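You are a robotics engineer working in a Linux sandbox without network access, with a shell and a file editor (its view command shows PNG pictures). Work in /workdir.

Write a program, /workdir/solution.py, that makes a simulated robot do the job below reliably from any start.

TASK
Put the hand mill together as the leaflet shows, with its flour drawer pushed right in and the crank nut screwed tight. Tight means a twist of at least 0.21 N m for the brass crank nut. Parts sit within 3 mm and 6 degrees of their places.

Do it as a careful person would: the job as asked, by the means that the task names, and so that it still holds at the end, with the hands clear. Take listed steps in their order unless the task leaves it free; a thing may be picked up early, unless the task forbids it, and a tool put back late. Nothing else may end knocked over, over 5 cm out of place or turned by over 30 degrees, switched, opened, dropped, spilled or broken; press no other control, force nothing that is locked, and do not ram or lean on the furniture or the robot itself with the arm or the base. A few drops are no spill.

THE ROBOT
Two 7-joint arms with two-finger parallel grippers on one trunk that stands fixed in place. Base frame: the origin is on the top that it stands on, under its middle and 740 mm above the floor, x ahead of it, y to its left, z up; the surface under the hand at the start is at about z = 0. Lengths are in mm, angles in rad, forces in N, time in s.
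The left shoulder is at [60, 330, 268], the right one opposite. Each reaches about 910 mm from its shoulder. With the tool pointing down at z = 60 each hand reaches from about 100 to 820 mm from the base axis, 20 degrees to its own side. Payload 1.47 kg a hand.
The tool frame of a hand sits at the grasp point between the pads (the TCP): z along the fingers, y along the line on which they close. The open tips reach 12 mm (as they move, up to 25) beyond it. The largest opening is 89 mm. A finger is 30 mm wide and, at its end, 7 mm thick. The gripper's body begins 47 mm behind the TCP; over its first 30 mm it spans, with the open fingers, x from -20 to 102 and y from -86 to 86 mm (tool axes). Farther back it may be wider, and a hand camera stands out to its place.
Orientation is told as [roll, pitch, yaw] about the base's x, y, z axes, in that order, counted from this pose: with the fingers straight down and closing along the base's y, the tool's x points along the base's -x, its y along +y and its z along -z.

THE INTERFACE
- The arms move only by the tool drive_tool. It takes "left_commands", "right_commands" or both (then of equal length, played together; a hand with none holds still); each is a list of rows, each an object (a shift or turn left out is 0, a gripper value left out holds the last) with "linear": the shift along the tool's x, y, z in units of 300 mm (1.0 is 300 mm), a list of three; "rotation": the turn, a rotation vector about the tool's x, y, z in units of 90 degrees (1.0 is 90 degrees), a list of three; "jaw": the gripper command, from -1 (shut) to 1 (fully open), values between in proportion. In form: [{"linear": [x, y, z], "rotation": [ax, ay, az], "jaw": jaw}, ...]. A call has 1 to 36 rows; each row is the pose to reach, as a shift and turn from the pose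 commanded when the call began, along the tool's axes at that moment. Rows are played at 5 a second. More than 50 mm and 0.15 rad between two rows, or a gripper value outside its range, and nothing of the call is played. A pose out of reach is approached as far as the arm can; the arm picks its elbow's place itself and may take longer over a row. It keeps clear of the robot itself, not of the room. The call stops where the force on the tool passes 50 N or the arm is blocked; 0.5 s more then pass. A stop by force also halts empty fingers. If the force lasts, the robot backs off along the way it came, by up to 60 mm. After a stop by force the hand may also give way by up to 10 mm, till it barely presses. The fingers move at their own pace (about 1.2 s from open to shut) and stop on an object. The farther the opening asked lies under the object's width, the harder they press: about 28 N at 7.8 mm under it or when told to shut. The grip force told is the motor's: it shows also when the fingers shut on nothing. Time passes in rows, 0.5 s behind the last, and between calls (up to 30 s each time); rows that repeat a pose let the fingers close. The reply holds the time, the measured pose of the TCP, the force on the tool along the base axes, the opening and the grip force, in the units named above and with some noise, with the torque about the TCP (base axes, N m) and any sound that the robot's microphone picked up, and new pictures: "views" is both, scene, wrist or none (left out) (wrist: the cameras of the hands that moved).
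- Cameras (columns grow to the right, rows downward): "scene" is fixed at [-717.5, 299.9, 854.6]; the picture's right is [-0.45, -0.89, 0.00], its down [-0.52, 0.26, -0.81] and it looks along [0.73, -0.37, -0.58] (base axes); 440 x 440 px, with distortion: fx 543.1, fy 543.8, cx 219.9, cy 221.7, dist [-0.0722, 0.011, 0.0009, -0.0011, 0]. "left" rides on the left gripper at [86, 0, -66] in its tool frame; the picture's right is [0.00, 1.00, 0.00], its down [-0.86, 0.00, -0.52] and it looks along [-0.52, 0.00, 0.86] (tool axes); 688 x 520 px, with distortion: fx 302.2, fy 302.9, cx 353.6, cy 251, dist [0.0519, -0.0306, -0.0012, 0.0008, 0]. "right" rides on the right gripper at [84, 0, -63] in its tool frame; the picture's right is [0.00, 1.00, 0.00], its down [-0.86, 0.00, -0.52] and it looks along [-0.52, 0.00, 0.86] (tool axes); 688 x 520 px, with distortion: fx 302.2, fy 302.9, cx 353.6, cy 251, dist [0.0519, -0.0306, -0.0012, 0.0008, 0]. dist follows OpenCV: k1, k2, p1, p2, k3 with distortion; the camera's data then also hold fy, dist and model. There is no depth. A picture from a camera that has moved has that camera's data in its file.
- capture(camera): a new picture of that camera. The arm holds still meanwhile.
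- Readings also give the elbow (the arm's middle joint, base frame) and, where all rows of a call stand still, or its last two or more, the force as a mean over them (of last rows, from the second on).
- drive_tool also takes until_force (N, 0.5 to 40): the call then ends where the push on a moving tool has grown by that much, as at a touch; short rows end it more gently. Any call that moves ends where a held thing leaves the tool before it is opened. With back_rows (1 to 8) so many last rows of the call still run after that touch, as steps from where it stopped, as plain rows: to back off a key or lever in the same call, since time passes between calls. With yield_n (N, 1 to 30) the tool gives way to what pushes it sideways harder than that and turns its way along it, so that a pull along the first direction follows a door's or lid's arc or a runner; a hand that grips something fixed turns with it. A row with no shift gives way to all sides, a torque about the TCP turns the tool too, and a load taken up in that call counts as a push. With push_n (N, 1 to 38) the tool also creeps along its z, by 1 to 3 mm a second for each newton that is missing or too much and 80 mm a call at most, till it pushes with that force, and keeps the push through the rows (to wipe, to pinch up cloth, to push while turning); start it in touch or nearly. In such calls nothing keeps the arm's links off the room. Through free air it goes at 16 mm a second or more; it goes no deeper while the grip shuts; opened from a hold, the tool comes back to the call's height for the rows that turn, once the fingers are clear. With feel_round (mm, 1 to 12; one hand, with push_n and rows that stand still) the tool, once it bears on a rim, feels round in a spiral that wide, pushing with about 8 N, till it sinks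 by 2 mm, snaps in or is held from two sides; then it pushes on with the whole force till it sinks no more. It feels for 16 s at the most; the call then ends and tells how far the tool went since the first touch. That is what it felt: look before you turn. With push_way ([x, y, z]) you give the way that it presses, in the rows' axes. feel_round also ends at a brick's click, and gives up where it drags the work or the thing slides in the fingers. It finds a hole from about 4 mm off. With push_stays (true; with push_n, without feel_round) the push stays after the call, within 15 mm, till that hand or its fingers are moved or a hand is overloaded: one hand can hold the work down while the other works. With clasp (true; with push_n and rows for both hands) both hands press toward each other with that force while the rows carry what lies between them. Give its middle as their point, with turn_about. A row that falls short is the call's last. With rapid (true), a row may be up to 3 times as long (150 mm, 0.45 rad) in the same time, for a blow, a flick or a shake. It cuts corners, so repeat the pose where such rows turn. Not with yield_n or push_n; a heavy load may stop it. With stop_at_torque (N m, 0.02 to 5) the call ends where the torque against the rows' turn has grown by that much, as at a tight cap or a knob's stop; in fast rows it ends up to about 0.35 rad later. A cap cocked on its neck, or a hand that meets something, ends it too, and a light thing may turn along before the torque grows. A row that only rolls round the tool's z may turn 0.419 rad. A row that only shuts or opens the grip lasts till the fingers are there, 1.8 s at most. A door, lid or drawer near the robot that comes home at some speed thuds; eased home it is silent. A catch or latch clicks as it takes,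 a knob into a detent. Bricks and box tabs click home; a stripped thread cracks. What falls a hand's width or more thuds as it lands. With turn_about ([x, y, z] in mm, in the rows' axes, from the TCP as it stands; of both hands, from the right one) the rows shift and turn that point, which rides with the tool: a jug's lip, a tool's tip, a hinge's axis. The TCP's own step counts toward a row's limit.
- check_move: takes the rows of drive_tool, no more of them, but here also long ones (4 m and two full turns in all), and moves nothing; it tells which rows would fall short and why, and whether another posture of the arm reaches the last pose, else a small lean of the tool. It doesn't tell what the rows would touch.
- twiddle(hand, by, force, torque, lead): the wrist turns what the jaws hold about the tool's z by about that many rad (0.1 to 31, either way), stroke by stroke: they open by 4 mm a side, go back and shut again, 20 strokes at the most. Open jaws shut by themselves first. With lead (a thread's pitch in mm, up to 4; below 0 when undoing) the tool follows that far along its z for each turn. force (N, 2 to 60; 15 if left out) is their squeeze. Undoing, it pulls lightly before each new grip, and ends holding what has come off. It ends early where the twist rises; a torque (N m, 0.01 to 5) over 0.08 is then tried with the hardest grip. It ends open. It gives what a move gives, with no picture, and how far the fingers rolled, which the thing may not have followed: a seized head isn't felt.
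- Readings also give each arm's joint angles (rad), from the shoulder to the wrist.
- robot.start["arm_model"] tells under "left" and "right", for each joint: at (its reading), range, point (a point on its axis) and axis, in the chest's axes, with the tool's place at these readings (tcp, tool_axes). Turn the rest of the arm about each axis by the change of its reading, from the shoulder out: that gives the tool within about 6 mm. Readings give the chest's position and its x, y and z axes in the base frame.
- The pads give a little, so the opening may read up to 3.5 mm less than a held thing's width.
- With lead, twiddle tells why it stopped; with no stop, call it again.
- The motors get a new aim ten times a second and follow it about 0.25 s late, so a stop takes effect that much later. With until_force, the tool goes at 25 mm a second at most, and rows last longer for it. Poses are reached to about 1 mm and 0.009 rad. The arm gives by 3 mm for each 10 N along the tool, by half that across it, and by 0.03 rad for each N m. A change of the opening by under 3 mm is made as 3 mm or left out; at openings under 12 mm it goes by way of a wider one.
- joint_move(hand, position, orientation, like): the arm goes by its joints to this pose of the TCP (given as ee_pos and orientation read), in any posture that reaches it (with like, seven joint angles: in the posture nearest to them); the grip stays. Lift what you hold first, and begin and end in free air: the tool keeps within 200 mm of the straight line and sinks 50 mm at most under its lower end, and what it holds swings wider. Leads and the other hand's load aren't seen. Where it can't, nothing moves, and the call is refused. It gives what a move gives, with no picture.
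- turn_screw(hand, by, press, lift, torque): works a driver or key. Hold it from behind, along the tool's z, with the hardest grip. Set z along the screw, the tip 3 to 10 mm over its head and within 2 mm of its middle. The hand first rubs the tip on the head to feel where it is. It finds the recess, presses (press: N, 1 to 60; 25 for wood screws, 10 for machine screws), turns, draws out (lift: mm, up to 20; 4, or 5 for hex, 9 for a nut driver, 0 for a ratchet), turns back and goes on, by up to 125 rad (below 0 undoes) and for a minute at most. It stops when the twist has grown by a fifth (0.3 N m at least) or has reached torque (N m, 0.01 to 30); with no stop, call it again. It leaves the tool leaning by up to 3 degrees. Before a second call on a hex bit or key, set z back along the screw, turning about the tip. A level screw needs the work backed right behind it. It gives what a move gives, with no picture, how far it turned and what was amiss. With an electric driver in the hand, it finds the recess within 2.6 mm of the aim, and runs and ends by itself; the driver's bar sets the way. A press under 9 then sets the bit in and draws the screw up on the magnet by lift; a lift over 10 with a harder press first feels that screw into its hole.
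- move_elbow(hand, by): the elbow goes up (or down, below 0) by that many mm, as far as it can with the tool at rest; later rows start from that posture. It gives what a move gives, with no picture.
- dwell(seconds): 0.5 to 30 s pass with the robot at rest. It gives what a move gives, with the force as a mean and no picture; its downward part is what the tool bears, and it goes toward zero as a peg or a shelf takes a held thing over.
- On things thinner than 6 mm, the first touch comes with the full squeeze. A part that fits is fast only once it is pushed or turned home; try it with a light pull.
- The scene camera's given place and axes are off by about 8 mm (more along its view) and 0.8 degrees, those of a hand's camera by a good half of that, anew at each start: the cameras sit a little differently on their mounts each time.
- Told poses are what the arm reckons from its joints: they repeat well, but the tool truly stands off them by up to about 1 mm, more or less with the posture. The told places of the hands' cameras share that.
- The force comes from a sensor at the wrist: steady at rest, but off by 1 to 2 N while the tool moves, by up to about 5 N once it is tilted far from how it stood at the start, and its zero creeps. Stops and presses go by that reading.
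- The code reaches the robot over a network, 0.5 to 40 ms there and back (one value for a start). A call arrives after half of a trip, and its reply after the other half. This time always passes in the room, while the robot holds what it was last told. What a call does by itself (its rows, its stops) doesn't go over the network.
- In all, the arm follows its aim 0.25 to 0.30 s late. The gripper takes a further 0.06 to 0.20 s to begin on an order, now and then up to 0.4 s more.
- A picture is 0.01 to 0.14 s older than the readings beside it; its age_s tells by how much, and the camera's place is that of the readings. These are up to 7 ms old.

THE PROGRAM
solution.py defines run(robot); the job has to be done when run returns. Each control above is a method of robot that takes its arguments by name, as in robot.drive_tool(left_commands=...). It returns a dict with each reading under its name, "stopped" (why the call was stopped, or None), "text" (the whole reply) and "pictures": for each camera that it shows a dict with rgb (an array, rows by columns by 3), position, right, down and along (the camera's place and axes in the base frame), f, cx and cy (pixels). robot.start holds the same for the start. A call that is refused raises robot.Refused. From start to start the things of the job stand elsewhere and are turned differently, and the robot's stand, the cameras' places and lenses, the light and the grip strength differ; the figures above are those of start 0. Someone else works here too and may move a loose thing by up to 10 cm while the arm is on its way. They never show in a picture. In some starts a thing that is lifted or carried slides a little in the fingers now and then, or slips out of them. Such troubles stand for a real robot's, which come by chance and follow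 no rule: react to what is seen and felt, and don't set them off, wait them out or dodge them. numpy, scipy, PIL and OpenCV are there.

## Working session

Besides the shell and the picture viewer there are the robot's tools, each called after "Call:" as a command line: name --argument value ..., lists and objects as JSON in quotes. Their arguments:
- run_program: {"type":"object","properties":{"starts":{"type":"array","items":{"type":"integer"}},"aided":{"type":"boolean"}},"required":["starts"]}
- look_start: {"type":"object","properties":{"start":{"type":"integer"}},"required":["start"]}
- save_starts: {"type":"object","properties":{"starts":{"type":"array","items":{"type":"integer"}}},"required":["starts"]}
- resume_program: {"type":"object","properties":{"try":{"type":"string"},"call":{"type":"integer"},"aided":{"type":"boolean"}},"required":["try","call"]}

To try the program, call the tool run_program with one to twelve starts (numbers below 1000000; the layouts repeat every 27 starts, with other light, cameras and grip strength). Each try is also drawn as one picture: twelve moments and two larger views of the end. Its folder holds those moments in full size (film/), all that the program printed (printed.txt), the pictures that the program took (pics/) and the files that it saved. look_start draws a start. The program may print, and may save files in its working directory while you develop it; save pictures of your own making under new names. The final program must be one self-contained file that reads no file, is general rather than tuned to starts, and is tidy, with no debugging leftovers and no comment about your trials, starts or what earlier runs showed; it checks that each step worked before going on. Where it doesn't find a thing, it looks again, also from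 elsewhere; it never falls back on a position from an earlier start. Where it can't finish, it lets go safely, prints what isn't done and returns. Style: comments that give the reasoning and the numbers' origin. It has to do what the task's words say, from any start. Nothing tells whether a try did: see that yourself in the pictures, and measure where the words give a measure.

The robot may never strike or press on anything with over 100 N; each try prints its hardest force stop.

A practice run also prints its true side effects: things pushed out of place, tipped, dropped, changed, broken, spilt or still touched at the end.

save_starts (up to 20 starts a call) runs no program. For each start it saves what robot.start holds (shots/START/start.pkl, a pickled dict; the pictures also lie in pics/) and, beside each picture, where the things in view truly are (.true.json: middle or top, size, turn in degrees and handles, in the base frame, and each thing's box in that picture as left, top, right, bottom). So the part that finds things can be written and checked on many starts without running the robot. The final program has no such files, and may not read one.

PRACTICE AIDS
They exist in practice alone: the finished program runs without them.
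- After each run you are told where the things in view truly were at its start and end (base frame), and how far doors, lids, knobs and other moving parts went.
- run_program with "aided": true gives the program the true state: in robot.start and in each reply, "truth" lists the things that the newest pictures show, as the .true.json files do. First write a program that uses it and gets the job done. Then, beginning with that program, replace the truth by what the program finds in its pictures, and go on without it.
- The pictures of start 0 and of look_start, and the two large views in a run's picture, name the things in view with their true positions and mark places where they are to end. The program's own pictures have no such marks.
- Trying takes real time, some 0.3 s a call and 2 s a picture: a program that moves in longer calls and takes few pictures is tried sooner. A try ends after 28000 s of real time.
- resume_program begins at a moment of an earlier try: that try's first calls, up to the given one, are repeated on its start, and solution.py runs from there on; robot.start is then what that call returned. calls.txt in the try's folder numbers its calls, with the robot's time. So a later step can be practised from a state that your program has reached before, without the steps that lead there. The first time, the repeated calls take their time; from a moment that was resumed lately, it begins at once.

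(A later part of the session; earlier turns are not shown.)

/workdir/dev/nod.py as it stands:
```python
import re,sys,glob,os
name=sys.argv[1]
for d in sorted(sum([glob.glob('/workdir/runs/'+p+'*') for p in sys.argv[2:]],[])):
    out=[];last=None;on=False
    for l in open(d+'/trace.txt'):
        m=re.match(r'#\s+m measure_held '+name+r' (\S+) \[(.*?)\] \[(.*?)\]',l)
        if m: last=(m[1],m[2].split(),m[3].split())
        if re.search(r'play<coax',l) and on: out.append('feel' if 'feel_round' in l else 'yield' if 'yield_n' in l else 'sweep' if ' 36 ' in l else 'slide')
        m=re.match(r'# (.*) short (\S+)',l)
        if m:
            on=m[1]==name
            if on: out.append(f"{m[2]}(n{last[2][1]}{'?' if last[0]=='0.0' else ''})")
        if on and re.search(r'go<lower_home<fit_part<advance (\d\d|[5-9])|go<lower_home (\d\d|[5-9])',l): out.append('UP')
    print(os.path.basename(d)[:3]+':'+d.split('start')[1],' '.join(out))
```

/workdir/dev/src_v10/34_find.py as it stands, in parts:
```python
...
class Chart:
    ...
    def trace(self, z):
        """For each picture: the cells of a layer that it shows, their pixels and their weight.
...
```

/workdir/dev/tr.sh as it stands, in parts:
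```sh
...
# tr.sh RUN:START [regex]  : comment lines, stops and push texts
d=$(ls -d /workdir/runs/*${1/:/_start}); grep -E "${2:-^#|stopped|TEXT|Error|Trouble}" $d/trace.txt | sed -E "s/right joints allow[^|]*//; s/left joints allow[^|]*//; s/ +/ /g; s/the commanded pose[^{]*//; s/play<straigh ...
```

Call:
run_program --starts '[117,120,121,122,124,126]' --aided true

```text
start 117: the program ran to its end; ended at 701 s after 331 calls; force stops 0; side effects: none; picture: runs/039_start117/film.png
truly, at the start (base frame, mm): hand mill base middle [299.0, -250.0, 49.0], turned 135.0 degrees; flour drawer middle [198.0, -143.0, 20.0], turned -58.0 degrees; grey bed stone middle [566.0, -430.0, 12.0], turned 84.0 degrees; beige runner stone middle [458.0, -95.0, 20.0], turned 157.0 degrees; stone casing middle [320.0, 22.0, 33.0], turned -45.0 degrees; mill cover middle [117.0, -49.0, 14.0], turned 48.0 degrees; blue hopper middle [563.0, -215.0, 30.0], turned -41.0 degrees; drive shaft middle [743.0, -299.0, 80.0], turned -57.0 degrees; mill crank middle [304.0, 154.0, 23.0], turned 37.0 degrees; brass crank nut middle [710.0, -432.0, 9.0], turned -179.0 degrees; mill leaflet middle [628.0, 38.0, 133.0], turned -46.0 degrees
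truly, at the end (base frame, mm): hand mill base middle [299.0, -250.0, 49.0], turned 135.0 degrees; flour drawer middle [320.0, -229.0, 35.0], turned 135.0 degrees; grey bed stone middle [285.0, -264.0, 74.0], turned 42.0 degrees; beige runner stone middle [285.0, -264.0, 106.0], turned 49.0 degrees; stone casing middle [285.0, -264.0, 95.0], turned -68.0 degrees; mill cover middle [285.0, -264.0, 135.0], turned 46.0 degrees; blue hopper middle [284.0, -263.0, 164.0], turned -19.0 degrees; drive shaft middle [284.0, -263.0, 182.0], turned 47.0 degrees; mill crank middle [281.0, -260.0, 251.0], turned 137.0 degrees; brass crank nut middle [284.0, -262.0, 248.0], turned -66.0 degrees
TROUBLE bias casing -1
TROUBLE bias cover -1
cpu 53 calls 331 pics 65 MB 481

start 120: the program ran to its end; ended at 1013 s after 521 calls; force stops 0; side effects: quern shaft is still touched; picture: runs/039_start120/film.png
truly, at the start (base frame, mm): hand mill base middle [364.0, -52.0, 49.0], turned -144.0 degrees; flour drawer middle [194.0, -131.0, 20.0], turned 15.0 degrees; grey bed stone middle [305.0, -191.0, 12.0], turned -124.0 degrees; beige runner stone middle [475.0, -261.0, 20.0], turned 15.0 degrees; stone casing middle [240.0, 123.0, 33.0], turned -161.0 degrees; mill cover middle [74.0, 104.0, 14.0], turned -114.0 degrees; blue hopper middle [206.0, -292.0, 30.0], turned 47.0 degrees; drive shaft middle [663.0, -242.0, 80.0], turned -14.0 degrees; mill crank middle [296.0, 323.0, 23.0], turned 53.0 degrees; brass crank nut middle [398.0, -219.0, 9.0], turned 125.0 degrees; mill leaflet middle [555.0, 63.0, 133.0], turned -41.0 degrees; shaft holder middle [663.0, -242.0, 20.0], turned -14.0 degrees
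truly, at the end (base frame, mm): hand mill base middle [364.0, -52.0, 49.0], turned -144.0 degrees; flour drawer middle [346.0, -28.0, 35.0], turned -144.0 degrees; stone casing middle [376.0, -68.0, 95.0], turned -147.0 degrees; mill cover middle [376.0, -68.0, 135.0], turned -165.0 degrees; blue hopper middle [376.0, -69.0, 164.0], turned -7.0 degrees; drive shaft middle [-126.0, -552.0, 264.0], turned -130.0 degrees; mill crank middle [296.0, 323.0, 23.0], turned 53.0 degrees; brass crank nut middle [398.0, -219.0, 9.0], turned 125.0 degrees
TROUBLE bias casing -1
TROUBLE bias cover 1
TROUBLE shaft the shaft does not go in
TROUBLE shaft the shaft does not go in
TROUBLE shaft the shaft does not go in
TROUBLE shaft the shaft does not go in
TROUBLE shaft the shaft does not go in
Not done: shaft, crank, nut (the shaft does not go in).
Also, there is no place to put the shaft down.
cpu 59 calls 521 pics 123 MB 458

start 121: the program ran to its end; ended at 2333 s after 1149 calls; force stops 0; side effects: none; picture: runs/039_start121/film.png
truly, at the start (base frame, mm): hand mill base middle [316.0, -164.0, 49.0], turned -49.0 degrees; flour drawer middle [107.0, -102.0, 20.0], turned 39.0 degrees; grey bed stone middle [221.0, -293.0, 12.0], turned -128.0 degrees; beige runner stone middle [261.0, -381.0, 20.0], turned 145.0 degrees; stone casing middle [210.0, 6.0, 33.0], turned -22.0 degrees; mill cover middle [125.0, 144.0, 14.0], turned 129.0 degrees; blue hopper middle [379.0, -332.0, 30.0], turned -107.0 degrees; drive shaft middle [565.0, -365.0, 80.0], turned -57.0 degrees; mill crank middle [335.0, 245.0, 23.0], turned 55.0 degrees; brass crank nut middle [579.0, -470.0, 9.0], turned -50.0 degrees; mill leaflet middle [507.0, -43.0, 133.0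], turned -46.0 degrees; shaft holder middle [565.0, -365.0, 20.0], turned -57.0 degrees
truly, at the end (base frame, mm): hand mill base middle [316.0, -164.0, 49.0], turned -49.0 degrees; flour drawer middle [292.0, -185.0, 35.0], turned -47.0 degrees; beige runner stone middle [331.0, -151.0, 106.0], turned -134.0 degrees; stone casing middle [331.0, -151.0, 95.0], turned -71.0 degrees; mill cover middle [278.0, -303.0, 22.0], turned -40.0 degrees; blue hopper middle [331.0, -636.0, 31.0], turned -177.0 degrees; drive shaft middle [331.0, -151.0, 182.0], turned -137.0 degrees; mill crank middle [334.0, -154.0, 251.0], turned -47.0 degrees; brass crank nut middle [331.0, -151.0, 248.0], turned -71.0 degrees
TROUBLE bias casing 1
TROUBLE cover the fingers did not get round the cover
TROUBLE ->  cover [ 52. 198.   0.] err [ 1. -1. -0.] tilt 0/0 call 220
TROUBLE cover the cover slipped out of the fingers
TROUBLE ->  cover [246.  76.   0.] err [-1. -1. -0.] tilt 0/0 call 265
TROUBLE bias cover -1
TROUBLE hopper the hopper slipped out of the fingers
TROUBLE ->  hopper [ 396. -294.    0.] err [-1.  1.  0.] tilt 0/0 call 322
TROUBLE shaft the shaft does not go in
TROUBLE shaft the shaft does not go in
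TROUBLE shaft the shaft does not go in
TROUBLE shaft the shaft does not go in
TROUBLE shaft the shaft slipped out of the fingers
TROUBLE ->  shaft [ 334. -146.  134.] err [ 4.  4. 11.] tilt 0/1 call 561
TROUBLE shaft the mill is not where it was
TROUBLE ->  base [ 329. -151.    0.] err [-2. -0.  0.] tilt 0/0 call 618
TROUBLE shaft the shaft is not seen on its seat
TROUBLE ->  shaft [ 552. -330.    6.] err [-0.  0. -1.] tilt 90/90 call 658
TROUBLE shaft the shaft slipped out of the fingers
TROUBLE ->  shaft [ 552. -332.    6.] err [-0.  0. -1.] tilt 90/90 call 683
TROUBLE shaft the right arm found no free way
TROUBLE crank the mill is not where it was
TROUBLE ->  base [ 330. -150.   -1.] err [-1.  0. -1.] tilt 0/0 call 809
TROUBLE crank the crank slipped out of the fingers
TROUBLE ->  base [ 330. -150.    0.] err [-1.  0.  0.] tilt 0/0 call 860
TROUBLE ->  crank [ 172. -256.    0.] err [-1. -0.  0.] tilt 0/0 call 860
TROUBLE nut the left arm met something on its way
TROUBLE nut the mill is not where it was
TROUBLE ->  base [ 331. -153.    0.] err [ 0. -2.  0.] tilt 0/0 call 1016
TROUBLE nut cannot find the base
TROUBLE ->  base [ 329. -152.    0.] err [-2. -1.  0.] tilt 0/0 call 1071
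cpu 414 calls 1149 pics 289 MB 959

start 122: the program ran to its end; ended at 832 s after 410 calls; force stops 2, the hardest at 50 N; side effects: none; picture: runs/039_start122/film.png
truly, at the start (base frame, mm): hand mill base middle [88.0, -135.0, 49.0], turned -91.0 degrees; flour drawer middle [266.0, -129.0, 20.0], turned -26.0 degrees; grey bed stone middle [308.0, -261.0, 12.0], turned 58.0 degrees; beige runner stone middle [221.0, -540.0, 20.0], turned 108.0 degrees; stone casing middle [433.0, -303.0, 33.0], turned -70.0 degrees; mill cover middle [393.0, -93.0, 14.0], turned 116.0 degrees; blue hopper middle [175.0, -423.0, 30.0], turned 107.0 degrees; drive shaft middle [419.0, -592.0, 80.0], turned -78.0 degrees; mill crank middle [252.0, 63.0, 23.0], turned 121.0 degrees; brass crank nut middle [393.0, -450.0, 9.0], turned -143.0 degrees; mill leaflet middle [626.0, -207.0, 133.0], turned -89.0 degrees; shaft holder middle [419.0, -592.0, 20.0], turned -78.0 degrees
truly, at the end (base frame, mm): hand mill base middle [102.0, -152.0, 49.0], turned -93.0 degrees; flour drawer middle [71.0, -150.0, 35.0], turned -93.0 degrees; grey bed stone middle [122.0, -153.0, 74.0], turned 0.0 degrees; beige runner stone middle [122.0, -152.0, 106.0], turned 87.0 degrees; stone casing middle [122.0, -154.0, 95.0], turned 16.0 degrees; mill cover middle [122.0, -153.0, 135.0], turned -4.0 degrees; blue hopper middle [123.0, -153.0, 164.0], turned 154.0 degrees; drive shaft middle [123.0, -153.0, 182.0], turned 175.0 degrees; mill crank middle [123.0, -158.0, 251.0], turned -91.0 degrees; brass crank nut middle [123.0, -153.0, 248.0], turned 22.0 degrees
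TROUBLE bed stone the left arm met something on its way
TROUBLE bed stone the left arm met something on its way
TROUBLE bias casing -1
TROUBLE cover the fingers did not get round the cover
TROUBLE ->  cover [ 389. -174.    0.] err [ 0. -2. -0.] tilt 0/0 call 207
TROUBLE bias cover 1
cpu 76 calls 410 pics 79 MB 382

start 124: the program ran to its end; ended at 789 s after 386 calls; force stops 0; side effects: none; picture: runs/039_start124/film.png
truly, at the start (base frame, mm): hand mill base middle [216.0, -122.0, 49.0], turned -162.0 degrees; flour drawer middle [247.0, 192.0, 20.0], turned 10.0 degrees; grey bed stone middle [384.0, -185.0, 12.0], turned 127.0 degrees; beige runner stone middle [373.0, -314.0, 20.0], turned -5.0 degrees; stone casing middle [457.0, 184.0, 33.0], turned -87.0 degrees; mill cover middle [449.0, 409.0, 14.0], turned 18.0 degrees; blue hopper middle [432.0, -42.0, 30.0], turned -58.0 degrees; drive shaft middle [483.0, -352.0, 80.0], turned -76.0 degrees; mill crank middle [601.0, 356.0, 23.0], turned 5.0 degrees; brass crank nut middle [508.0, -244.0, 9.0], turned 22.0 degrees; shaft holder middle [483.0, -352.0, 20.0], turned -76.0 degrees; mill leaflet middle [652.0, 30.0, 133.0], turned -92.0 degrees
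truly, at the end (base frame, mm): hand mill base middle [216.0, -122.0, 49.0], turned -162.0 degrees; flour drawer middle [207.0, -94.0, 35.0], turned -162.0 degrees; beige runner stone middle [222.0, -142.0, 106.0], turned -157.0 degrees; stone casing middle [222.0, -141.0, 95.0], turned -23.0 degrees; mill cover middle [222.0, -141.0, 135.0], turned 14.0 degrees; blue hopper middle [222.0, -142.0, 164.0], turned -37.0 degrees; drive shaft middle [222.0, -142.0, 182.0], turned 109.0 degrees; mill crank middle [218.0, -143.0, 251.0], turned -160.0 degrees
TROUBLE bias casing -1
TROUBLE bias cover 1
TROUBLE cover the mill is not where it was
TROUBLE ->  base [ 222. -141.    0.] err [-0.  0.  0.] tilt 0/0 call 196
cpu 68 calls 386 pics 78 MB 411

start 126: the program ran to its end; ended at 914 s after 420 calls; force stops 0; side effects: none; picture: runs/039_start126/film.png
truly, at the start (base frame, mm): hand mill base middle [320.0, -251.0, 49.0], turned -101.0 degrees; flour drawer middle [168.0, -77.0, 20.0], turned 140.0 degrees; grey bed stone middle [491.0, -363.0, 12.0], turned 158.0 degrees; beige runner stone middle [302.0, -426.0, 20.0], turned -129.0 degrees; stone casing middle [288.0, 229.0, 33.0], turned 180.0 degrees; mill cover middle [454.0, 20.0, 14.0], turned 99.0 degrees; blue hopper middle [113.0, -454.0, 30.0], turned -165.0 degrees; drive shaft middle [424.0, -499.0, 80.0], turned -60.0 degrees; mill crank middle [562.0, 163.0, 23.0], turned 167.0 degrees; brass crank nut middle [235.0, -532.0, 9.0], turned -152.0 degrees; mill leaflet middle [663.0, -181.0, 133.0], turned -91.0 degrees; shaft holder middle [424.0, -499.0, 20.0], turned -60.0 degrees
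truly, at the end (base frame, mm): hand mill base middle [320.0, -251.0, 49.0], turned -101.0 degrees; flour drawer middle [290.0, -246.0, 35.0], turned -101.0 degrees; stone casing middle [340.0, -255.0, 95.0], turned 101.0 degrees; mill cover middle [340.0, -255.0, 135.0], turned 65.0 degrees; blue hopper middle [340.0, -256.0, 164.0], turned -173.0 degrees; drive shaft middle [340.0, -255.0, 182.0], turned -10.0 degrees; mill crank middle [339.0, -260.0, 251.0], turned -100.0 degrees; brass crank nut middle [340.0, -255.0, 248.0], turned -122.0 degrees
TROUBLE drawer there is no free way for the drawer
TROUBLE drawer the drawer is not right in
TROUBLE ->  drawer [ 272. -242.   16.] err [1. 0. 1.] tilt 1/0 call 89
TROUBLE bias casing 1
TROUBLE bias cover -1
TROUBLE crank the crank slipped out of the fingers
TROUBLE ->  crank [584. 110.   0.] err [-0. -0.  0.] tilt 0/0 call 288
cpu 55 calls 420 pics 84 MB 387
```

```bash
cd /workdir/dev; export OMP_NUM_THREADS=1; for p in casing cover shaft; do echo $p; python3 nod.py $p 039 | cut -c1-330; done; d=$(ls -d /workdir/runs/039*start120); n=$(grep -n "plan shaft" $d/trace.txt | head -1 | cut -d: -f1); sed -n "$n,\$p" $d/trace.txt | grep -v "leg<" | head -62 | sed -E "s/right joints allow[^|]*//; s/left joints allow[^|]*//; s/'push_way.*\]\}//" | cut -c1-250
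```

```text
casing
039:117 5.9(n0.01) 0.2(n-0.01)
039:120 7.3(n0.02) 0.6(n-0.02)
039:121 0.8(n-0.)
039:122 6.7(n0.01) -10.9(n-0.01)
039:124 5.0(n0.02) -0.0(n-0.02)
039:126 0.8(n-0.)
cover
039:117 3.0(n0.05)
039:120 0.4(n-0.)
039:121 8.7(n0.01) UP 0.6(n0.)
039:122 3.8(n-0.03) 0.8(n0.04)
039:124 3.0(n-0.04)
039:126 0.1(n-0.01)
shaft
039:117 -2.6(n-0.)
039:120 19.2(n0.?) 19.3(n0.?) UP 31.1(n0.?) 18.4(n0.?) 18.5(n0.?) UP 18.6(n0.?) 18.6(n0.?) UP 18.4(n0.?) 18.7(n0.?) UP 103.2(n0.?) 100.6(n0.?) 19.3(n0.?) 19.2(n0.?) UP 19.4(n0.?) 19.4(n0.?) UP 19.3(n0.?) 19.3(n0.?) UP 30.8(n0.?) 18.9(n0.?) 18.9(n0.?) UP 18.6(n0.?) 18.6(n0.?) UP 19.2(n0.?) 19.1(n0.?) UP 18.4(n0.?) 18.4(n0.?) UP 3
039:121 39.0(n0.?) 38.6(n0.?) UP 38.0(n0.?) 37.8(n0.?) UP 38.8(n0.?) 38.7(n0.?) UP 38.2(n0.?) 38.0(n0.?) UP 38.0(n0.?) 37.7(n0.?) UP 37.4(n0.?) 37.4(n0.?) UP 37.5(n0.?) 37.5(n0.?) UP 37.4(n0.?) 37.1(n0.?) UP 36.9(n0.?) 36.7(n0.?) UP 36.3(n0.?) 35.9(n0.?) UP 36.3(n0.?) 36.2(n0.?) UP 36.4(n0.?) 36.4(n0.?) UP 36.3(n0.?) 35.9(n0.?) 
039:122 7.9(n-0.) 7.9(n0.) UP -0.8(n-0.)
039:124 -5.7(n-0.)
039:126 0.5(n-0.)
# plan shaft (np.float64(0.8), 'right', np.float64(0.0), array([ 0.15,  0.51, -0.  ,  1.46,  0.  ,  1.18,  0.38])) False
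209 t=345.6 r play<grip<pick<fetch 1  aim [-126.4 -552.1  335. ] off [-0.5 -0.5  0.1] [-2.  2. -3.] F [ 0.1  0.2 -0.1] M [-0.02  0.02 -0.01] w 34.3  
#   m check holder 0.81 [-1.   2.  -0.5] [-0. -0. -0.]
215 t=354.7 r play<straight<go<close_on 1  aim [ 661.5 -242.   193. ] off [-0.4 -0.5  0.5] [-4. -0.  2.] F [ 0.   0.  -0.2] M [ 0.02  0.01 -0.01] w 34.3  
216 t=358.4 r play<straight<close_on<pick 16 {'until_force': 5.0} aim [ 661.5 -242.   133. ] off [-0.1 -0.2  0.1] [-4. -0.  2.] F [0.  0.2 0.2] M [-0.01  0.    0.  ] w 33.9  
217 t=359.8 r play<grip<close_on<pick 1  aim [ 661.5 -242.   133. ] off [-0.1 -0.2  0.2] [-4. -0.  2.] F [0.  0.1 0.2] M [0.   0.01 0.  ] w 14.3  
218 t=362.0 r play<straight<go<pick 8  aim [ 661.5 -242.   193. ] off [ 0.  -0.2  0.6] [-4. -2.  2.] F [ 0.1  0.2 -1.8] M [-0.01  0.01  0.  ] w 10.1  
#   m measure_held shaft 0.0 [0. 0. 0.] [0. 0. 0.]
#   m measure_held shaft 0.0 [0. 0. 0.] [0. 0. 0.]
#   m check base 0.88 [-1.6  2.1 -0.4] [ 0.01 -0.   -0.  ]
229 t=370.7 r play<straight<go<lower_home 1  aim [377.3 -67.1 351.5] off [ 0.2  0.2 -0.1] [ 5. -4. -3.] F [ 0.   0.2 -1.6] M [-0.02  0.    0.  ] w 10.1  
230 t=372.9 r play<straight<lower_home<fit_part 8 {'until_force': 5.0} aim [376.8 -67.6 321.5] off [-0.4  0.3 -0.1] [ 1.  1. -3.] F [-0.2  0.2 -1.7] M [ 0.    0.03 -0.01] w 10.1  
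231 t=380.7 r play<straight<lower<lower_home 36 {'until_force': 5.0} aim [376.8 -67.6 278.5] off [-0.5  0.2  0.7] [ 1. -0. -3.] F [-0.6  0.  -1.2] M [-0.02  0.05 -0.01] w 10.1  
232 t=386.2 r play<straight<lower<lower_home 36 {'until_force': 5.0} aim [376.8 -67.6 235.5] off [ -0.2   0.4 -17.2] [ 1.  1. -3.] F [-0.6 -0.3  0.4] M [-0.01  0.04  0.  ] w 10.1 stopped in row 25 (right hand): touch 
#   m measure_held shaft 0.0 [0. 0. 0.] [0. 0. 0.]
# shaft short 19.2 [-0.6 -0.3  0.4]
234 t=388.8 r play<press<coax<lower_home 10 {'push_n': 8, 'push_way': [0.003999989333341867, -0.001999982666698934, 0.9999900000273334], 'yield_n': 2} aim [376.8 -68.  252.7] off [ 0.9 -0.9 -0. ] [-5. -5. -0.] F [-0.5  0.4  5.8] M [0.06 0.02 0.  ] w 
   TEXT t: 388.8 | 
235 t=390.2 r play<straight<lower<lower_home 20 {'until_force': 5.0} aim [377.4 -66.9 229.5] off [ -0.7   0.1 -23.3] [0. 2. 0.] F [0.3 0.  0.3] M [ 0.   -0.08  0.  ] w 10.1 stopped in row 4 (right hand): touch 
#   m measure_held shaft 0.0 [0. 0. 0.] [0. 0. 0.]
# shaft short 19.3 [0.3 0.  0.3]
237 t=394.2 r play<straight<go<lower_home 17  aim [376.9 -67.  351.5] off [-0.4  1.2  0.2] [-0. -4. -0.] F [-0.2  0.1 -1.8] M [ 0.   -0.03  0.  ] w 10.1  
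#   m measure_held shaft 0.0 [0. 0. 0.] [0. 0. 0.]
#   m check base 0.79 [-1.5  0.   0.8] [-0.  0. -0.]
239 t=395.3 r play<straight<go<lower_home 1  aim [379.  -67.  352.3] off [-0.   1.   0.3] [ 2. -5.  4.] F [ 0.   0.1 -1.6] M [ 0.01 -0.01  0.  ] w 10.1  
240 t=397.4 r play<straight<lower_home<fit_part 8 {'until_force': 5.0} aim [378.3 -67.2 322.3] off [0.1 1.1 0.3] [ 2. -5.  4.] F [ 0.   0.1 -1.7] M [0.   0.02 0.  ] w 10.1  
241 t=405.2 r play<straight<lower<lower_home 36 {'until_force': 5.0} aim [378.3 -67.2 279.4] off [-0.5  0.7  0.8] [ 2. -6.  4.] F [-0.5  0.1 -1.6] M [-0.03  0.04  0.  ] w 10.1  
242 t=408.8 r play<straight<lower<lower_home 36 {'until_force': 5.0} aim [378.3 -67.2 236.5] off [ -1.4   0.7 -28.9] [ 2. -6.  4.] F [-0.4 -0.1  0.2] M [-0.02  0.04  0.  ] w 10.1 stopped in row 15 (right hand): touch 
#   m measure_held shaft 0.0 [0. 0. 0.] [0. 0. 0.]
# shaft short 31.1 [-0.4 -0.1  0.2]
244 t=411.4 r play<press<coax<lower_home 10 {'push_n': 8, 'push_way': [0.011999712002073594, 0.001999854668490924, 0.9999260010086609], 'yield_n': 2} aim [377.3 -68.2 265.4] off [ 1.2 -0.3 12.7] [0. 0. 0.] F [-1.7 -1.   6.6] M [-0.13  0.16  0.  ] w 1
   TEXT t: 411.4 | 
245 t=412.9 r play<straight<lower<lower_home 19 {'until_force': 5.0} aim [378.2 -67.6 230.3] off [ -0.4   0.  -22.4] [ 0.  5. -0.] F [0.4 0.2 0.1] M [ 0.03 -0.11  0.  ] w 10.1 stopped in row 4 (right hand): touch 
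#   m measure_held shaft 0.0 [0. 0. 0.] [0. 0. 0.]
# shaft short 18.4 [0.4 0.2 0.1]
247 t=420.7 r play<press<coax<lower_home 36 {'push_n': 5,  aim [378.1 -67.7 252.7] off [-1.1  0.7 -0.1] [-5. -5. -0.] F [-1.1  0.   3. ] M [ 0.03  0.   -0.07] w 10.1  
   TEXT t: 420.7 | 
248 t=423.3 r play<press<coax<lower_home 10 {'push_n': 8, 'push_way': [0.011999712002073592, -0.0029997795029180077, 0.9999235011913665], 'yield_n': 2} aim [377.2 -68.7 252.8] off [ 0.5 -0.3 -0. ] [-2. -2. -0.] F [-1.2 -0.4  7.4] M [-0.07 -0.02 -0.07
   TEXT t: 423.3 | 
249 t=424.7 r play<straight<lower<lower_home 19 {'until_force': 5.0} aim [377.6 -68.3 230.3] off [ -0.4   0.1 -22.5] [2. 0. 0.] F [-0.5  0.5  0.5] M [ 0.03 -0.05 -0.04] w 10.1 stopped in row 5 (right hand): touch 
#   m measure_held shaft 0.0 [0. 0. 0.] [0. 0. 0.]
# shaft short 18.5 [-0.5  0.5  0.5]
251 t=428.7 r play<straight<go<lower_home 17  aim [377.5 -68.3 352.3] off [-0.   0.4 -0. ] [-0. -7. -0.] F [ 0.1  0.3 -1.6] M [-0.03  0.02  0.  ] w 10.1  
#   m measure_held shaft 0.0 [0. 0. 0.] [0. 0. 0.]
#   m check base 0.81 [-0.  -0.2 -0.1] [-0. -0.  0.]
253 t=429.8 r play<straight<go<lower_home 1  aim [377.3 -68.7 352.2] off [-0.3  0.   0.6] [-4. -6.  4.] F [ 0.   0.3 -1.5] M [-0.02 -0.01  0.  ] w 10.1  
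254 t=431.9 r play<straight<lower_home<fit_part 8 {'until_force': 5.0} aim [376.6 -68.8 322.2] off [-0.5  0.2  0.2] [-4. -6.  4.] F [-0.1  0.3 -1.5] M [-0.02 -0.03  0.  ] w 10.1  
255 t=439.7 r play<straight<lower<lower_home 36 {'until_force': 5.0} aim [376.6 -68.8 279.3] off [-0.1  0.  -0. ] [-4. -6.  4.] F [ 0.1  0.5 -1.6] M [-0.06  0.02 -0.01] w 10.1  
256 t=445.4 r play<straight<lower<lower_home 36 {'until_force': 5.0} aim [376.6 -68.8 236.4] off [ -0.5  -0.1 -16.4] [-4. -6.  4.] F [-0.1  0.2  0.5] M [-0.03  0.    0.  ] w 10.1 stopped in row 26 (right hand): touch 
#   m measure_held shaft 0.0 [0. 0. 0.] [0. 0. 0.]
# shaft short 18.6 [-0.1  0.2  0.5]
258 t=453.2 r play<press<coax<lower_home 36 {'push_n': 5,  aim [376.2 -68.9 252.8] off [-0.1  0.3  0. ] [ 4.  0. -5.] F [-0.5  0.4  3.1] M [-0.04 -0.01 -0.05] w 10.1  
   TEXT t: 453.2 | 
259 t=455.8 r play<press<coax<lower_home 10 {'push_n': 8, 'push_way': [0.011999712002073592, 0.0, 0.9999280008639958], 'yield_n': 2} aim [376.2 -69.2 252.8] off [ 0.1 -0.2 -0. ] [-2. -2. -0.] F [-1.4 -0.2  6.5] M [-0.14  0.05 -0.05] w 10.1  
   TEXT t: 455.8 | 
260 t=457.1 r play<straight<lower<lower_home 19 {'until_force': 5.0} aim [376.3 -69.  230.2] off [ -0.6  -0.2 -22.6] [1. 6. 0.] F [0.7 0.2 0.9] M [ 0.01 -0.17 -0.03] w 10.1 stopped in row 4 (right hand): touch 
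#   m measure_held shaft 0.0 [0. 0. 0.] [0. 0. 0.]
# shaft short 18.6 [0.7 0.2 0.9]
262 t=461.1 r play<straight<go<lower_home 17  aim [376.  -68.8 352.2] off [0.2 0.6 0.2] [ 1. -6. -0.] F [-0.2  0.3 -1.9] M [-0.04 -0.03 -0.01] w 10.1  
#   m measure_held shaft 0.0 [0. 0. 0.] [0. 0. 0.]
#   m check base 0.8 [-0.1 -0.1  0. ] [ 0.  0. -0.]
264 t=462.2 r play<straight<go<lower_home 1  aim [376.2 -68.4 352.2] off [-0.1  0.8  0.4] [ 1. -9. -2.] F [ 0.   0.3 -1.7] M [-0.03  0.    0.  ] w 10.1  
```

```bash
cd /workdir/dev; cat > tt.sh <<'EOF'
#!/bin/bash
# tt.sh RUN:START from to [width]: calls in that range, legs left out unless stopped
d=$(ls -d /workdir/runs/*${1/:/_start}); awk -v a=$2 -v b=$3 '/^[0-9]+ t=/{n=$1} n>=a && n<=b' $d/trace.txt | grep -v "TEXT" | awk '!/leg</ || /stopped/' | sed -E "s/'push_way': \[[^]]*\]//; s/ +/ /g; s/play<straight<//; s/\{'until_force': [0-9.]+\}//; s/ t=[0-9.]+//" | cut -c1-${4:-200}
EOF
chmod +x tt.sh; d=$(ls -d /workdir/runs/039*start121); grep -n "plan shaft" $d/trace.txt | cut -c1-200; grep -A22 -m1 "plan shaft" $d/trace.txt | grep -v "leg<" | cut -c1-200; ./tt.sh 039:121 540 660
```

```text
394:# plan shaft (np.float64(0.8), 'right', np.float64(0.0), array([-0.04,  0.15, -0.03,  1.96,  0.01,  1.03, -0.27])) False
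672:# plan shaft (np.float64(0.5), 'right', np.float64(0.0), array([ 0.55, -0.51,  0.03,  2.26,  0.01,  1.39,  0.19])) False
759:# plan shaft (np.float64(1.0), 'right', np.float64(1.57), array([-0.41,  0.04,  0.42,  2.39, -0.02,  0.72,  0.04])) False
784:# plan shaft (np.float64(1.8), 'right', np.float64(1.57), array([-1.47,  0.57,  1.52,  2.34, -0.74,  0.92, -2.6 ])) False
# plan shaft (np.float64(0.8), 'right', np.float64(0.0), array([-0.04,  0.15, -0.03,  1.96,  0.01,  1.03, -0.27])) False
343 t=573.5 r play<grip<pick<fetch 1  aim [ 332.  -149.9  242.3] off [-1.  -0.1 -0.2] [0. 0. 0.] F [-0.3  0.2  0.1] M [-0.03 -0.05  0.  ] w 34.8  
#   m check holder 0.76 [-2.1 -0.1 -0.6] [ 0. -0. -0.]
346 t=577.5 r play<straight<go<close_on 1  aim [ 562.9 -365.7  193. ] off [-0.6 -0.3  0.2] [-0.  0. -2.] F [-0.2 -0.1  0.1] M [ 0.02 -0.02  0.  ] w 34.8  
347 t=581.3 r play<straight<close_on<pick 16 {'until_force': 5.0} aim [ 562.9 -365.7  133. ] off [ 0.2 -0.1  0.6] [ 0.  0. -2.] F [-0.2  0.2  0.1] M [-0.04 -0.02  0.01] w 34.8  
348 t=582.7 r play<grip<close_on<pick 1  aim [ 562.9 -365.7  133. ] off [0.2 0.  0.6] [ 0.  0. -2.] F [-0.3  0.1  0. ] M [-0.04 -0.03  0.01] w 14.4  
349 t=584.8 r play<straight<go<pick 8  aim [ 562.9 -365.7  193. ] off [-0.1 -0.2  0.1] [ 0.  0. -2.] F [-0.2  0.3 -2. ] M [-0.03 -0.03  0.  ] w 10.0  
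#   m measure_held shaft 0.0 [0. 0. 0.] [0. 0. 0.]
#   m measure_held shaft 0.0 [0. 0. 0.] [0. 0. 0.]
#   m check base 0.86 [-0.5 -0.6  0.1] [-0. -0. -0.]
360 t=593.2 r play<straight<go<lower_home 1  aim [ 332.9 -149.5  352. ] off [-0.2  0.2  0.3] [1. 3. 1.] F [-0.1  0.3 -1.3] M [-0.04 -0.01  0.  ] w 10.0  
361 t=595.4 r play<straight<lower_home<fit_part 8 {'until_force': 5.0} aim [ 332.  -149.6  322. ] off [ 0.6  0.4 -0.2] [1. 3. 1.] F [-0.3  0.5 -1.7] M [-0.08 -0.04  0.01] w 10.0  
362 t=603.2 r play<straight<lower<lower_home 36 {'until_force': 5.0} aim [ 332.  -149.6  278.8] off [-0.2  0.3 -0.2] [3. 1. 1.] F [ 0.1 -0.2 -1.3] M [0.01 0.08 0.01] w 10.0  
363 t=605.5 r play<straight<lower<lower_home 36 {'until_force': 5.0} aim [ 332.  -149.6  235.7] off [ -0.2   0.1 -37.3] [1. 4. 1.] F [-0.1 -0.2  0.1] M [ 0.08 -0.08  0.  ] w 10.0 stopped in row 9 (rig
540 r go<lower_home 1 aim [ 331.8 -151.2 352.2] off [0.3 0.2 0.4] [-5. 4. 2.] F [-0.4 0.4 -1.7] M [-0.05 -0.06 -0.01] w 10.0 
541 r lower_home<fit_part 8  aim [ 331.9 -150.2 322.2] off [0.6 0.3 0.4] [-3. 4. 1.] F [-0.3 -0.2 -1.2] M [ 0.04 -0.05 0. ] w 10.0 
542 r lower<lower_home 36  aim [ 331.9 -150.2 279.4] off [-0.3 0.5 0. ] [-3. 2. 2.] F [-0.5 0. -1.2] M [ 0.03 -0.02 0. ] w 10.0 
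543 r lower<lower_home 36  aim [ 331.9 -150.2 236.6] off [ 0. -0.1 -35. ] [-3. 2. 2.] F [-0.6 0.1 0.3] M [ 0.09 -0.08 0.01] w 10.0 stopped in row 11 (right hand): touch 
# m measure_held shaft 0.0 [0. 0. 0.] [0. 0. 0.]
# shaft short 37.4 [-0.6 0.1 0.3]
545 r play<press<coax<lower_home 10 {'push_n': 8, , 'yield_n': 2} aim [ 331.9 -150.5 271.6] off [ 0. -0.5 0.1] [ 4. 2. -0.] F [-0.6 -0.4 5.6] M [ 0.02 -0.08 0.03] w 10.0 
546 r lower<lower_home 35  aim [ 332.3 -150.2 230.2] off [ 0.6 -0.6 -41.1] [-2. -1. -2.] F [0. 0.6 0.5] M [-0.07 -0.07 0.01] w 10.0 stopped in row 5 (right hand): touch 
# m measure_held shaft 0.0 [0. 0. 0.] [0. 0. 0.]
# shaft short 37.1 [0. 0.6 0.5]
548 r go<lower_home 14 aim [ 333. -150.5 352.2] off [-0.1 0.6 0.2] [-2. -2. 0.] F [-0.6 0.2 -1.4] M [-0.02 -0.09 -0.01] w 10.0 
# TROUBLE shaft the shaft does not go in
549 r play<rise<recover<_recover2 3  aim [ 333. -150.5 382.2] off [-0.2 0.9 -0.1] [-2. -2. 0.] F [-0.1 0.2 -1.5] M [-0.01 0. -0.01] w 10.0 
# m check base 0.92 [-0.4 -0.4 -1.1] [-0. -0. 0.]
# TROUBLE shaft the shaft slipped out of the fingers
559 r play<grip<recover<_recover2 1 aim [ 330.9 -150.3 351.2] off [ 0. -0.6 -0. ] [-3. -3. 2.] F [-0.1 -0.2 0.8] M [ 0.03 -0.01 -0.02] w 22.8 
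560 r play<rise<recover<_recover2 3  aim [ 330.9 -150.3 381.2] off [-0.1 -0.5 -0. ] [-3. -1. 2.] F [-0.1 0.3 0.2] M [-0.03 0. 0.01] w 22.8 
# m check base 0.95 [0.2 0.2 1.2] [-0. -0. -0.]
# TROUBLE -> shaft [ 334. -146. 134.] err [ 4. 4. 11.] tilt 0/1 call 561
# plan shaft (np.float64(0.5), 'right', np.float64(0.0), array([ 0.55, -0.51, 0.03, 2.26, 0.01, 1.39, 0.19])) False
562 r play<grip<pick<fetch 1 aim [ 330.9 -150.3 381.2] off [-0.1 -0.5 -0. ] [-3. -3. 2.] F [ 0.3 -0.1 0.1] M [0.01 0.05 0.01] w 34.0 
# m check shaft 1.0 [ 2.3 -3.1 -2.7] [-0.01 -0.02 -0. ]
565 r go<close_on 1 aim [ 335.8 -147.5 316.7] off [ 0.3 0.1 -0.6] [-2. -4. -1.] F [-0.2 0.1 0.3] M [-0.03 -0.03 0. ] w 34.0 
566 r close_on<pick 15  aim [ 335.8 -147.5 256.7] off [ 0.1 -0.1 0.3] [-4. -4. -1.] F [-0.1 0.1 0.7] M [-0.01 -0.01 0. ] w 34.0 
567 r play<grip<close_on<pick 1 aim [ 335.8 -147.5 256.7] off [ 0.1 -0.1 0.3] [-4. -4. -1.] F [0.3 0.3 0.7] M [-0.05 0.03 0. ] w 14.4 
568 r go<pick 8 aim [ 335.8 -147.5 316.7] off [0.2 0. 0.3] [-4. -4. -1.] F [-0.3 0.1 -1. ] M [-0.01 -0.04 0. ] w 14.4 
# m measure_held shaft 1.0 [-0.2 0.6 3.6] [0. 0. 0.]
# m measure_held shaft 0.88 [ 0.1 -1.1 13.7] [-0. -0. 0.]
# m check base 0.0 [0. 0. 0.] [0. 0. 0.]
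# TROUBLE shaft the mill is not where it was
579 r play<rise<recover<_recover2 3  aim [ 330.6 -148.8 386.2] off [-0.3 0.2 0.2] [-0. -3. -1.] F [-0.1 -0.2 -1.3] M [ 0.06 -0.03 0. ] w 14.0 
# found base [ 329. -151. 0.] err [-2. -0. 0.] tilt 0/0
# TROUBLE -> base [ 329. -151. 0.] err [-2. -0. 0.] tilt 0/0 call 618
# m measure_held shaft 0.62 [ 0. 0. -0.7] [-0. -0. -0.]
# m check base 0.51 [-0. 0.8 -0.2] [-0. 0. -0.]
621 r go<lower_home 1 aim [ 330.6 -150.4 369.2] off [-0.1 -0.3 -0.3] [ 2. 1. -5.] F [-0.2 0. -1.1] M [-0.02 -0.05 0. ] w 14.0 
622 r lower_home<fit_part 8  aim [ 330.5 -150.3 339.2] off [ 0.1 -0.2 0.5] [ 2. 1. -5.] F [-0.3 -0.1 -1.2] M [-0.01 -0.06 -0.01] w 14.0 
623 r lower<lower_home 36  aim [ 330.5 -150.3 296.4] off [-0.1 -0.1 0.5] [ 0. 1. -5.] F [ 0.1 0.4 -1. ] M [-0.07 -0.01 -0.02] w 14.0 
624 r lower<lower_home 36  aim [ 330.5 -150.3 253.6] off [ -0.2 -0.8 -11.1] [ 0. 1. -5.] F [-0.2 0.2 0. ] M [-0.1 -0.02 0. ] w 14.0 stopped in row 31 (right hand): touch 
# m measure_held shaft 0.82 [ 0. 0. -0.4] [-0. -0. -0.]
# shaft short 13.9 [-0.2 0.2 0. ]
626 r play<press<coax<lower_home 36 {'push_n': 5, } aim [ 331. -149.6 264.7] off [0.5 0.8 2.1] [ 2. -2. 3.] F [ 0.6 -0.1 3.3] M [-0.04 -0.09 -0.03] w 14.0 
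627 r play<press<coax<lower_home 10 {'push_n': 8, , 'yield_n': 2} aim [ 330.7 -150.5 262.6] off [ 0.5 -0.1 1. ] [-0. -0. -1.] F [ 0.6 -1.8 6.4] M [ 0.03 -0.05 0. ] w 14.0 
628 r lower<lower_home 13  aim [ 331.1 -150.8 246.8] off [ 0.5 -0.8 -14.5] [-4. 0. 1.] F [0.4 0.1 1.2] M [-0.05 0. -0.01] w 14.0 stopped in row 5 (right hand): touch 
# m measure_held shaft 0.54 [ 0. 0.5 11.3] [-0. -0. -0.]
# shaft short -0.8 [0.4 0.1 1.2]
630 r play<grip<let_go<fit_part 1 aim [ 332. -150.7 261.3] off [-0.6 1.2 -0.1] [0. 0. 0.] F [-0.2 0.1 0.4] M [-0.01 -0.03 -0.02] w 23.6 {'heard': 'thud'}
631 r go<let_go 10 aim [ 332. -150.7 379.3] off [-0.6 1.1 0.3] [ 2. -0. -0.] F [-0.3 0.7 -0.1] M [-0.12 -0.06 -0.02] w 23.6 
# m check base 0.0 [0. 0. 0.] [0. 0. 0.]
# m fit_part shaft 0.0 [0. 0. 0.] [0. 0. 0.]
# TROUBLE shaft the shaft is not seen on its seat
633 r play<grip<recover<_recover2 1 aim [ 332. -150.7 379.3] off [-0.8 1.2 0.5] [0. 0. 0.] F [-0.5 0.6 0.3] M [-0.1 -0.07 -0.02] w 23.6 
634 r play<rise<recover<_recover2 3  aim [ 332. -150.7 409.3] off [-0.5 1.4 0.4] [0. 0. 0.] F [-0.2 0.6 0.3] M [-0.09 -0.02 -0.01] w 23.6 
# found shaft [ 552. -330. 6.] err [-0. 0. -1.] tilt 90/90
# TROUBLE -> shaft [ 552. -330. 6.] err [-0. 0. -1.] tilt 90/90 call 658
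# plan shaft (np.float64(1.0), 'right', np.float64(1.57), array([-0.41, 0.04, 0.42, 2.39, -0.02, 0.72, 0.04])) False
659 r play<grip<pick<fetch 1 aim [ 460.4 -320.2 150.3] off [-0.4 0.6 0.3] [ 1. 1. -2.] F [-0.3 0.7 0.8] M [-0.1 -0.03 -0.01] w 33.6 
# m check shaft 0.84 [-0.3 -0.3 -0.2] [-0. -0. -0.]
```

```bash
cd /workdir/dev; for d in /workdir/runs/03[3-9]*; do awk -v n=$(basename $d) '/plan shaft/{on=1} on&&/go<pick/{match($0,/w [0-9.]+/); printf "%s:%s ", n, substr($0,RSTART+2,RLENGTH-2); on=0} on&&/TROUBLE/{printf "%s:slip ", n; on=0}' $d/trace.txt 2>/dev/null; done | sed 's/_start/:/g'; echo; ./tt.sh 039:121 563 580 | head -30; grep -n "leg<" /workdir/runs/039_start121/trace.txt | awk -F: '$1>672 && $1<700' | cut -c1-190
```

```text
033:15:7.2 033:15:slip 033:15:slip 033:15:slip 033:15:slip 033:15:slip 037:15:14.4 037:17:14.4 037:21:14.4 037:25:14.4 037:26:14.4 037:5:14.4 038:108:14.4 038:109:14.4 038:110:14.4 038:111:14.4 038:112:14.4 038:114:14.4 038:115:14.4 038:116:14.3 038:118:14.4 038:119:14.4 039:117:14.4 039:120:10.1 039:121:10.0 039:121:14.4 039:121:0.0 039:121:14.4 039:122:14.5 039:124:14.4 039:126:14.3 
# m check shaft 1.0 [ 2.3 -3.1 -2.7] [-0.01 -0.02 -0. ]
565 r go<close_on 1 aim [ 335.8 -147.5 316.7] off [ 0.3 0.1 -0.6] [-2. -4. -1.] F [-0.2 0.1 0.3] M [-0.03 -0.03 0. ] w 34.0 
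566 r close_on<pick 15  aim [ 335.8 -147.5 256.7] off [ 0.1 -0.1 0.3] [-4. -4. -1.] F [-0.1 0.1 0.7] M [-0.01 -0.01 0. ] w 34.0 
567 r play<grip<close_on<pick 1 aim [ 335.8 -147.5 256.7] off [ 0.1 -0.1 0.3] [-4. -4. -1.] F [0.3 0.3 0.7] M [-0.05 0.03 0. ] w 14.4 
568 r go<pick 8 aim [ 335.8 -147.5 316.7] off [0.2 0. 0.3] [-4. -4. -1.] F [-0.3 0.1 -1. ] M [-0.01 -0.04 0. ] w 14.4 
# m measure_held shaft 1.0 [-0.2 0.6 3.6] [0. 0. 0.]
# m measure_held shaft 0.88 [ 0.1 -1.1 13.7] [-0. -0. 0.]
# m check base 0.0 [0. 0. 0.] [0. 0. 0.]
# TROUBLE shaft the mill is not where it was
579 r play<rise<recover<_recover2 3  aim [ 330.6 -148.8 386.2] off [-0.3 0.2 0.2] [-0. -3. -1.] F [-0.1 -0.2 -1.3] M [ 0.06 -0.03 0. ] w 14.0 
674:563 t=998.5 r leg<<genexpr><try_travel<travel 0  aim [ 333.8 -146.1  319.4] off [ 0.2 -0.2 -0.1] [-1. -1. -0.] F [-0.2 -0.1  0.5] M [ 0.02 -0.02  0.  ] w 34.0  
681:570 t=1007.7 r leg<leg<leg<<genexpr> 0  aim [ 368.2 -183.7  316.8] off [ 0.2 -0.7 -1.6] [21. -1. -2.] F [-0.9  2.9  1.6] M [ 0.48  0.08 -0.02] w 15.6  
682:571 t=1008.6 r leg<leg<leg<<genexpr> 0  aim [ 396.7 -224.   315.3] off [ 0.7 -0.6 -0.9] [22. -4.  7.] F [-0.7  3.1  2. ] M [ 0.75  0.2  -0.17] w 19.6  
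683:572 t=1009.5 r leg<leg<leg<<genexpr> 0  aim [ 420.9 -267.9  312. ] off [0.3 1.1 0.9] [ 7. -4.  0.] F [ 0.2 -0.5 -1.1] M [ 0.05 -0.05  0.  ] w 14.0  {'heard': 'thud, thud'}
684:573 t=1010.5 r leg<leg<leg<<genexpr> 0  aim [ 440.  -315.1  307.6] off [ 0.1 -0.4  0.1] [ 3. -0.  2.] F [ 0.4  0.3 -1.1] M [-0.02  0.06 -0.02] w 14.0  
685:574 t=1011.5 r leg<leg<leg<<genexpr> 0  aim [ 421.2 -269.3  321.2] off [-0.5 -0.3  0.4] [1. 1. 3.] F [-0.2  0.  -1.5] M [ 0.01 -0.04 -0.01] w 14.0  
686:575 t=1012.4 r leg<leg<leg<<genexpr> 0  aim [ 396.4 -225.9  334.1] off [ 0.4 -0.1 -0.2] [-3.  5. -1.] F [-0.3  0.  -0.9] M [ 0.02 -0.06 -0.02] w 14.0  
687:576 t=1013.4 r leg<leg<leg<<genexpr> 0  aim [ 366.1 -185.4  345.9] off [-0.4  0.3  0.2] [2. 1. 2.] F [-0.4  0.1 -1.3] M [ 0.   -0.07  0.  ] w 14.0  
688:577 t=1014.4 r leg<leg<leg<<genexpr> 0  aim [ 330.6 -148.8  356.2] off [ 0.4 -0.7  0. ] [ 2. -3.  1.] F [-0.5 -0.1 -1. ] M [ 0.03 -0.08  0.01] w 14.0  
693:580 t=1019.7 r leg<look_round<recover<_recover2 0  aim [ 330.6 -149.1  385.9] off [ 0.2  0.4 -0.2] [-2.  4.  2.] F [-0.1 -0.1 -1. ] M [0.02 0.03 0.  ] w 14.0  
694:582 t=1022.3 r leg<look_round<recover<_recover2 0  aim [ 330.8 -149.   385.5] off [0.1 0.1 0.3] [ 0.  4. -1.] F [-0.4 -0.2 -1. ] M [ 0.06 -0.07 -0.01] w 14.0  
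695:584 t=1024.9 r leg<look_round<recover<_recover2 0  aim [ 331.3 -149.4  384.5] off [0.2 0.4 0.2] [-2.  3.  0.] F [-0.1  0.2 -1.5] M [-0.03 -0.03 -0.01] w 14.0  
696:586 t=1027.5 r leg<look_round<recover<_recover2 0  aim [ 331.3 -149.6  384.6] off [ 0.3 -0.1  0.3] [-1. -1.  1.] F [-0.4  0.4 -1.3] M [-0.08 -0.05 -0.01] w 14.0  
697:588 t=1040.4 l leg<<genexpr><try_travel<go_to_lookout 0  aim [103.3 476.3 406.9] off [ 0.2  0.  -0. ] [ 0.  4. -3.] F [ 0.5  0.2 -0.4] M [-0.01  0.07  0.  ] w 12.0  
698:589 t=1042.5 l leg<<genexpr><try_travel<go_to_lookout 0  aim [188.3 344.7 401.6] off [0.1 0.2 0. ] [-0.  2.  2.] F [ 0.6  0.1 -0.6] M [0.   0.09 0.02] w 12.0  
699:590 t=1044.7 l leg<leg<<genexpr><try_travel 0  aim [350.  236.2 415.5] off [ 0.7 -0.  -0.1] [ 2.  2. -1.] F [ 0.6 -0.2 -0.6] M [0.04 0.1  0.01] w 12.0  
```

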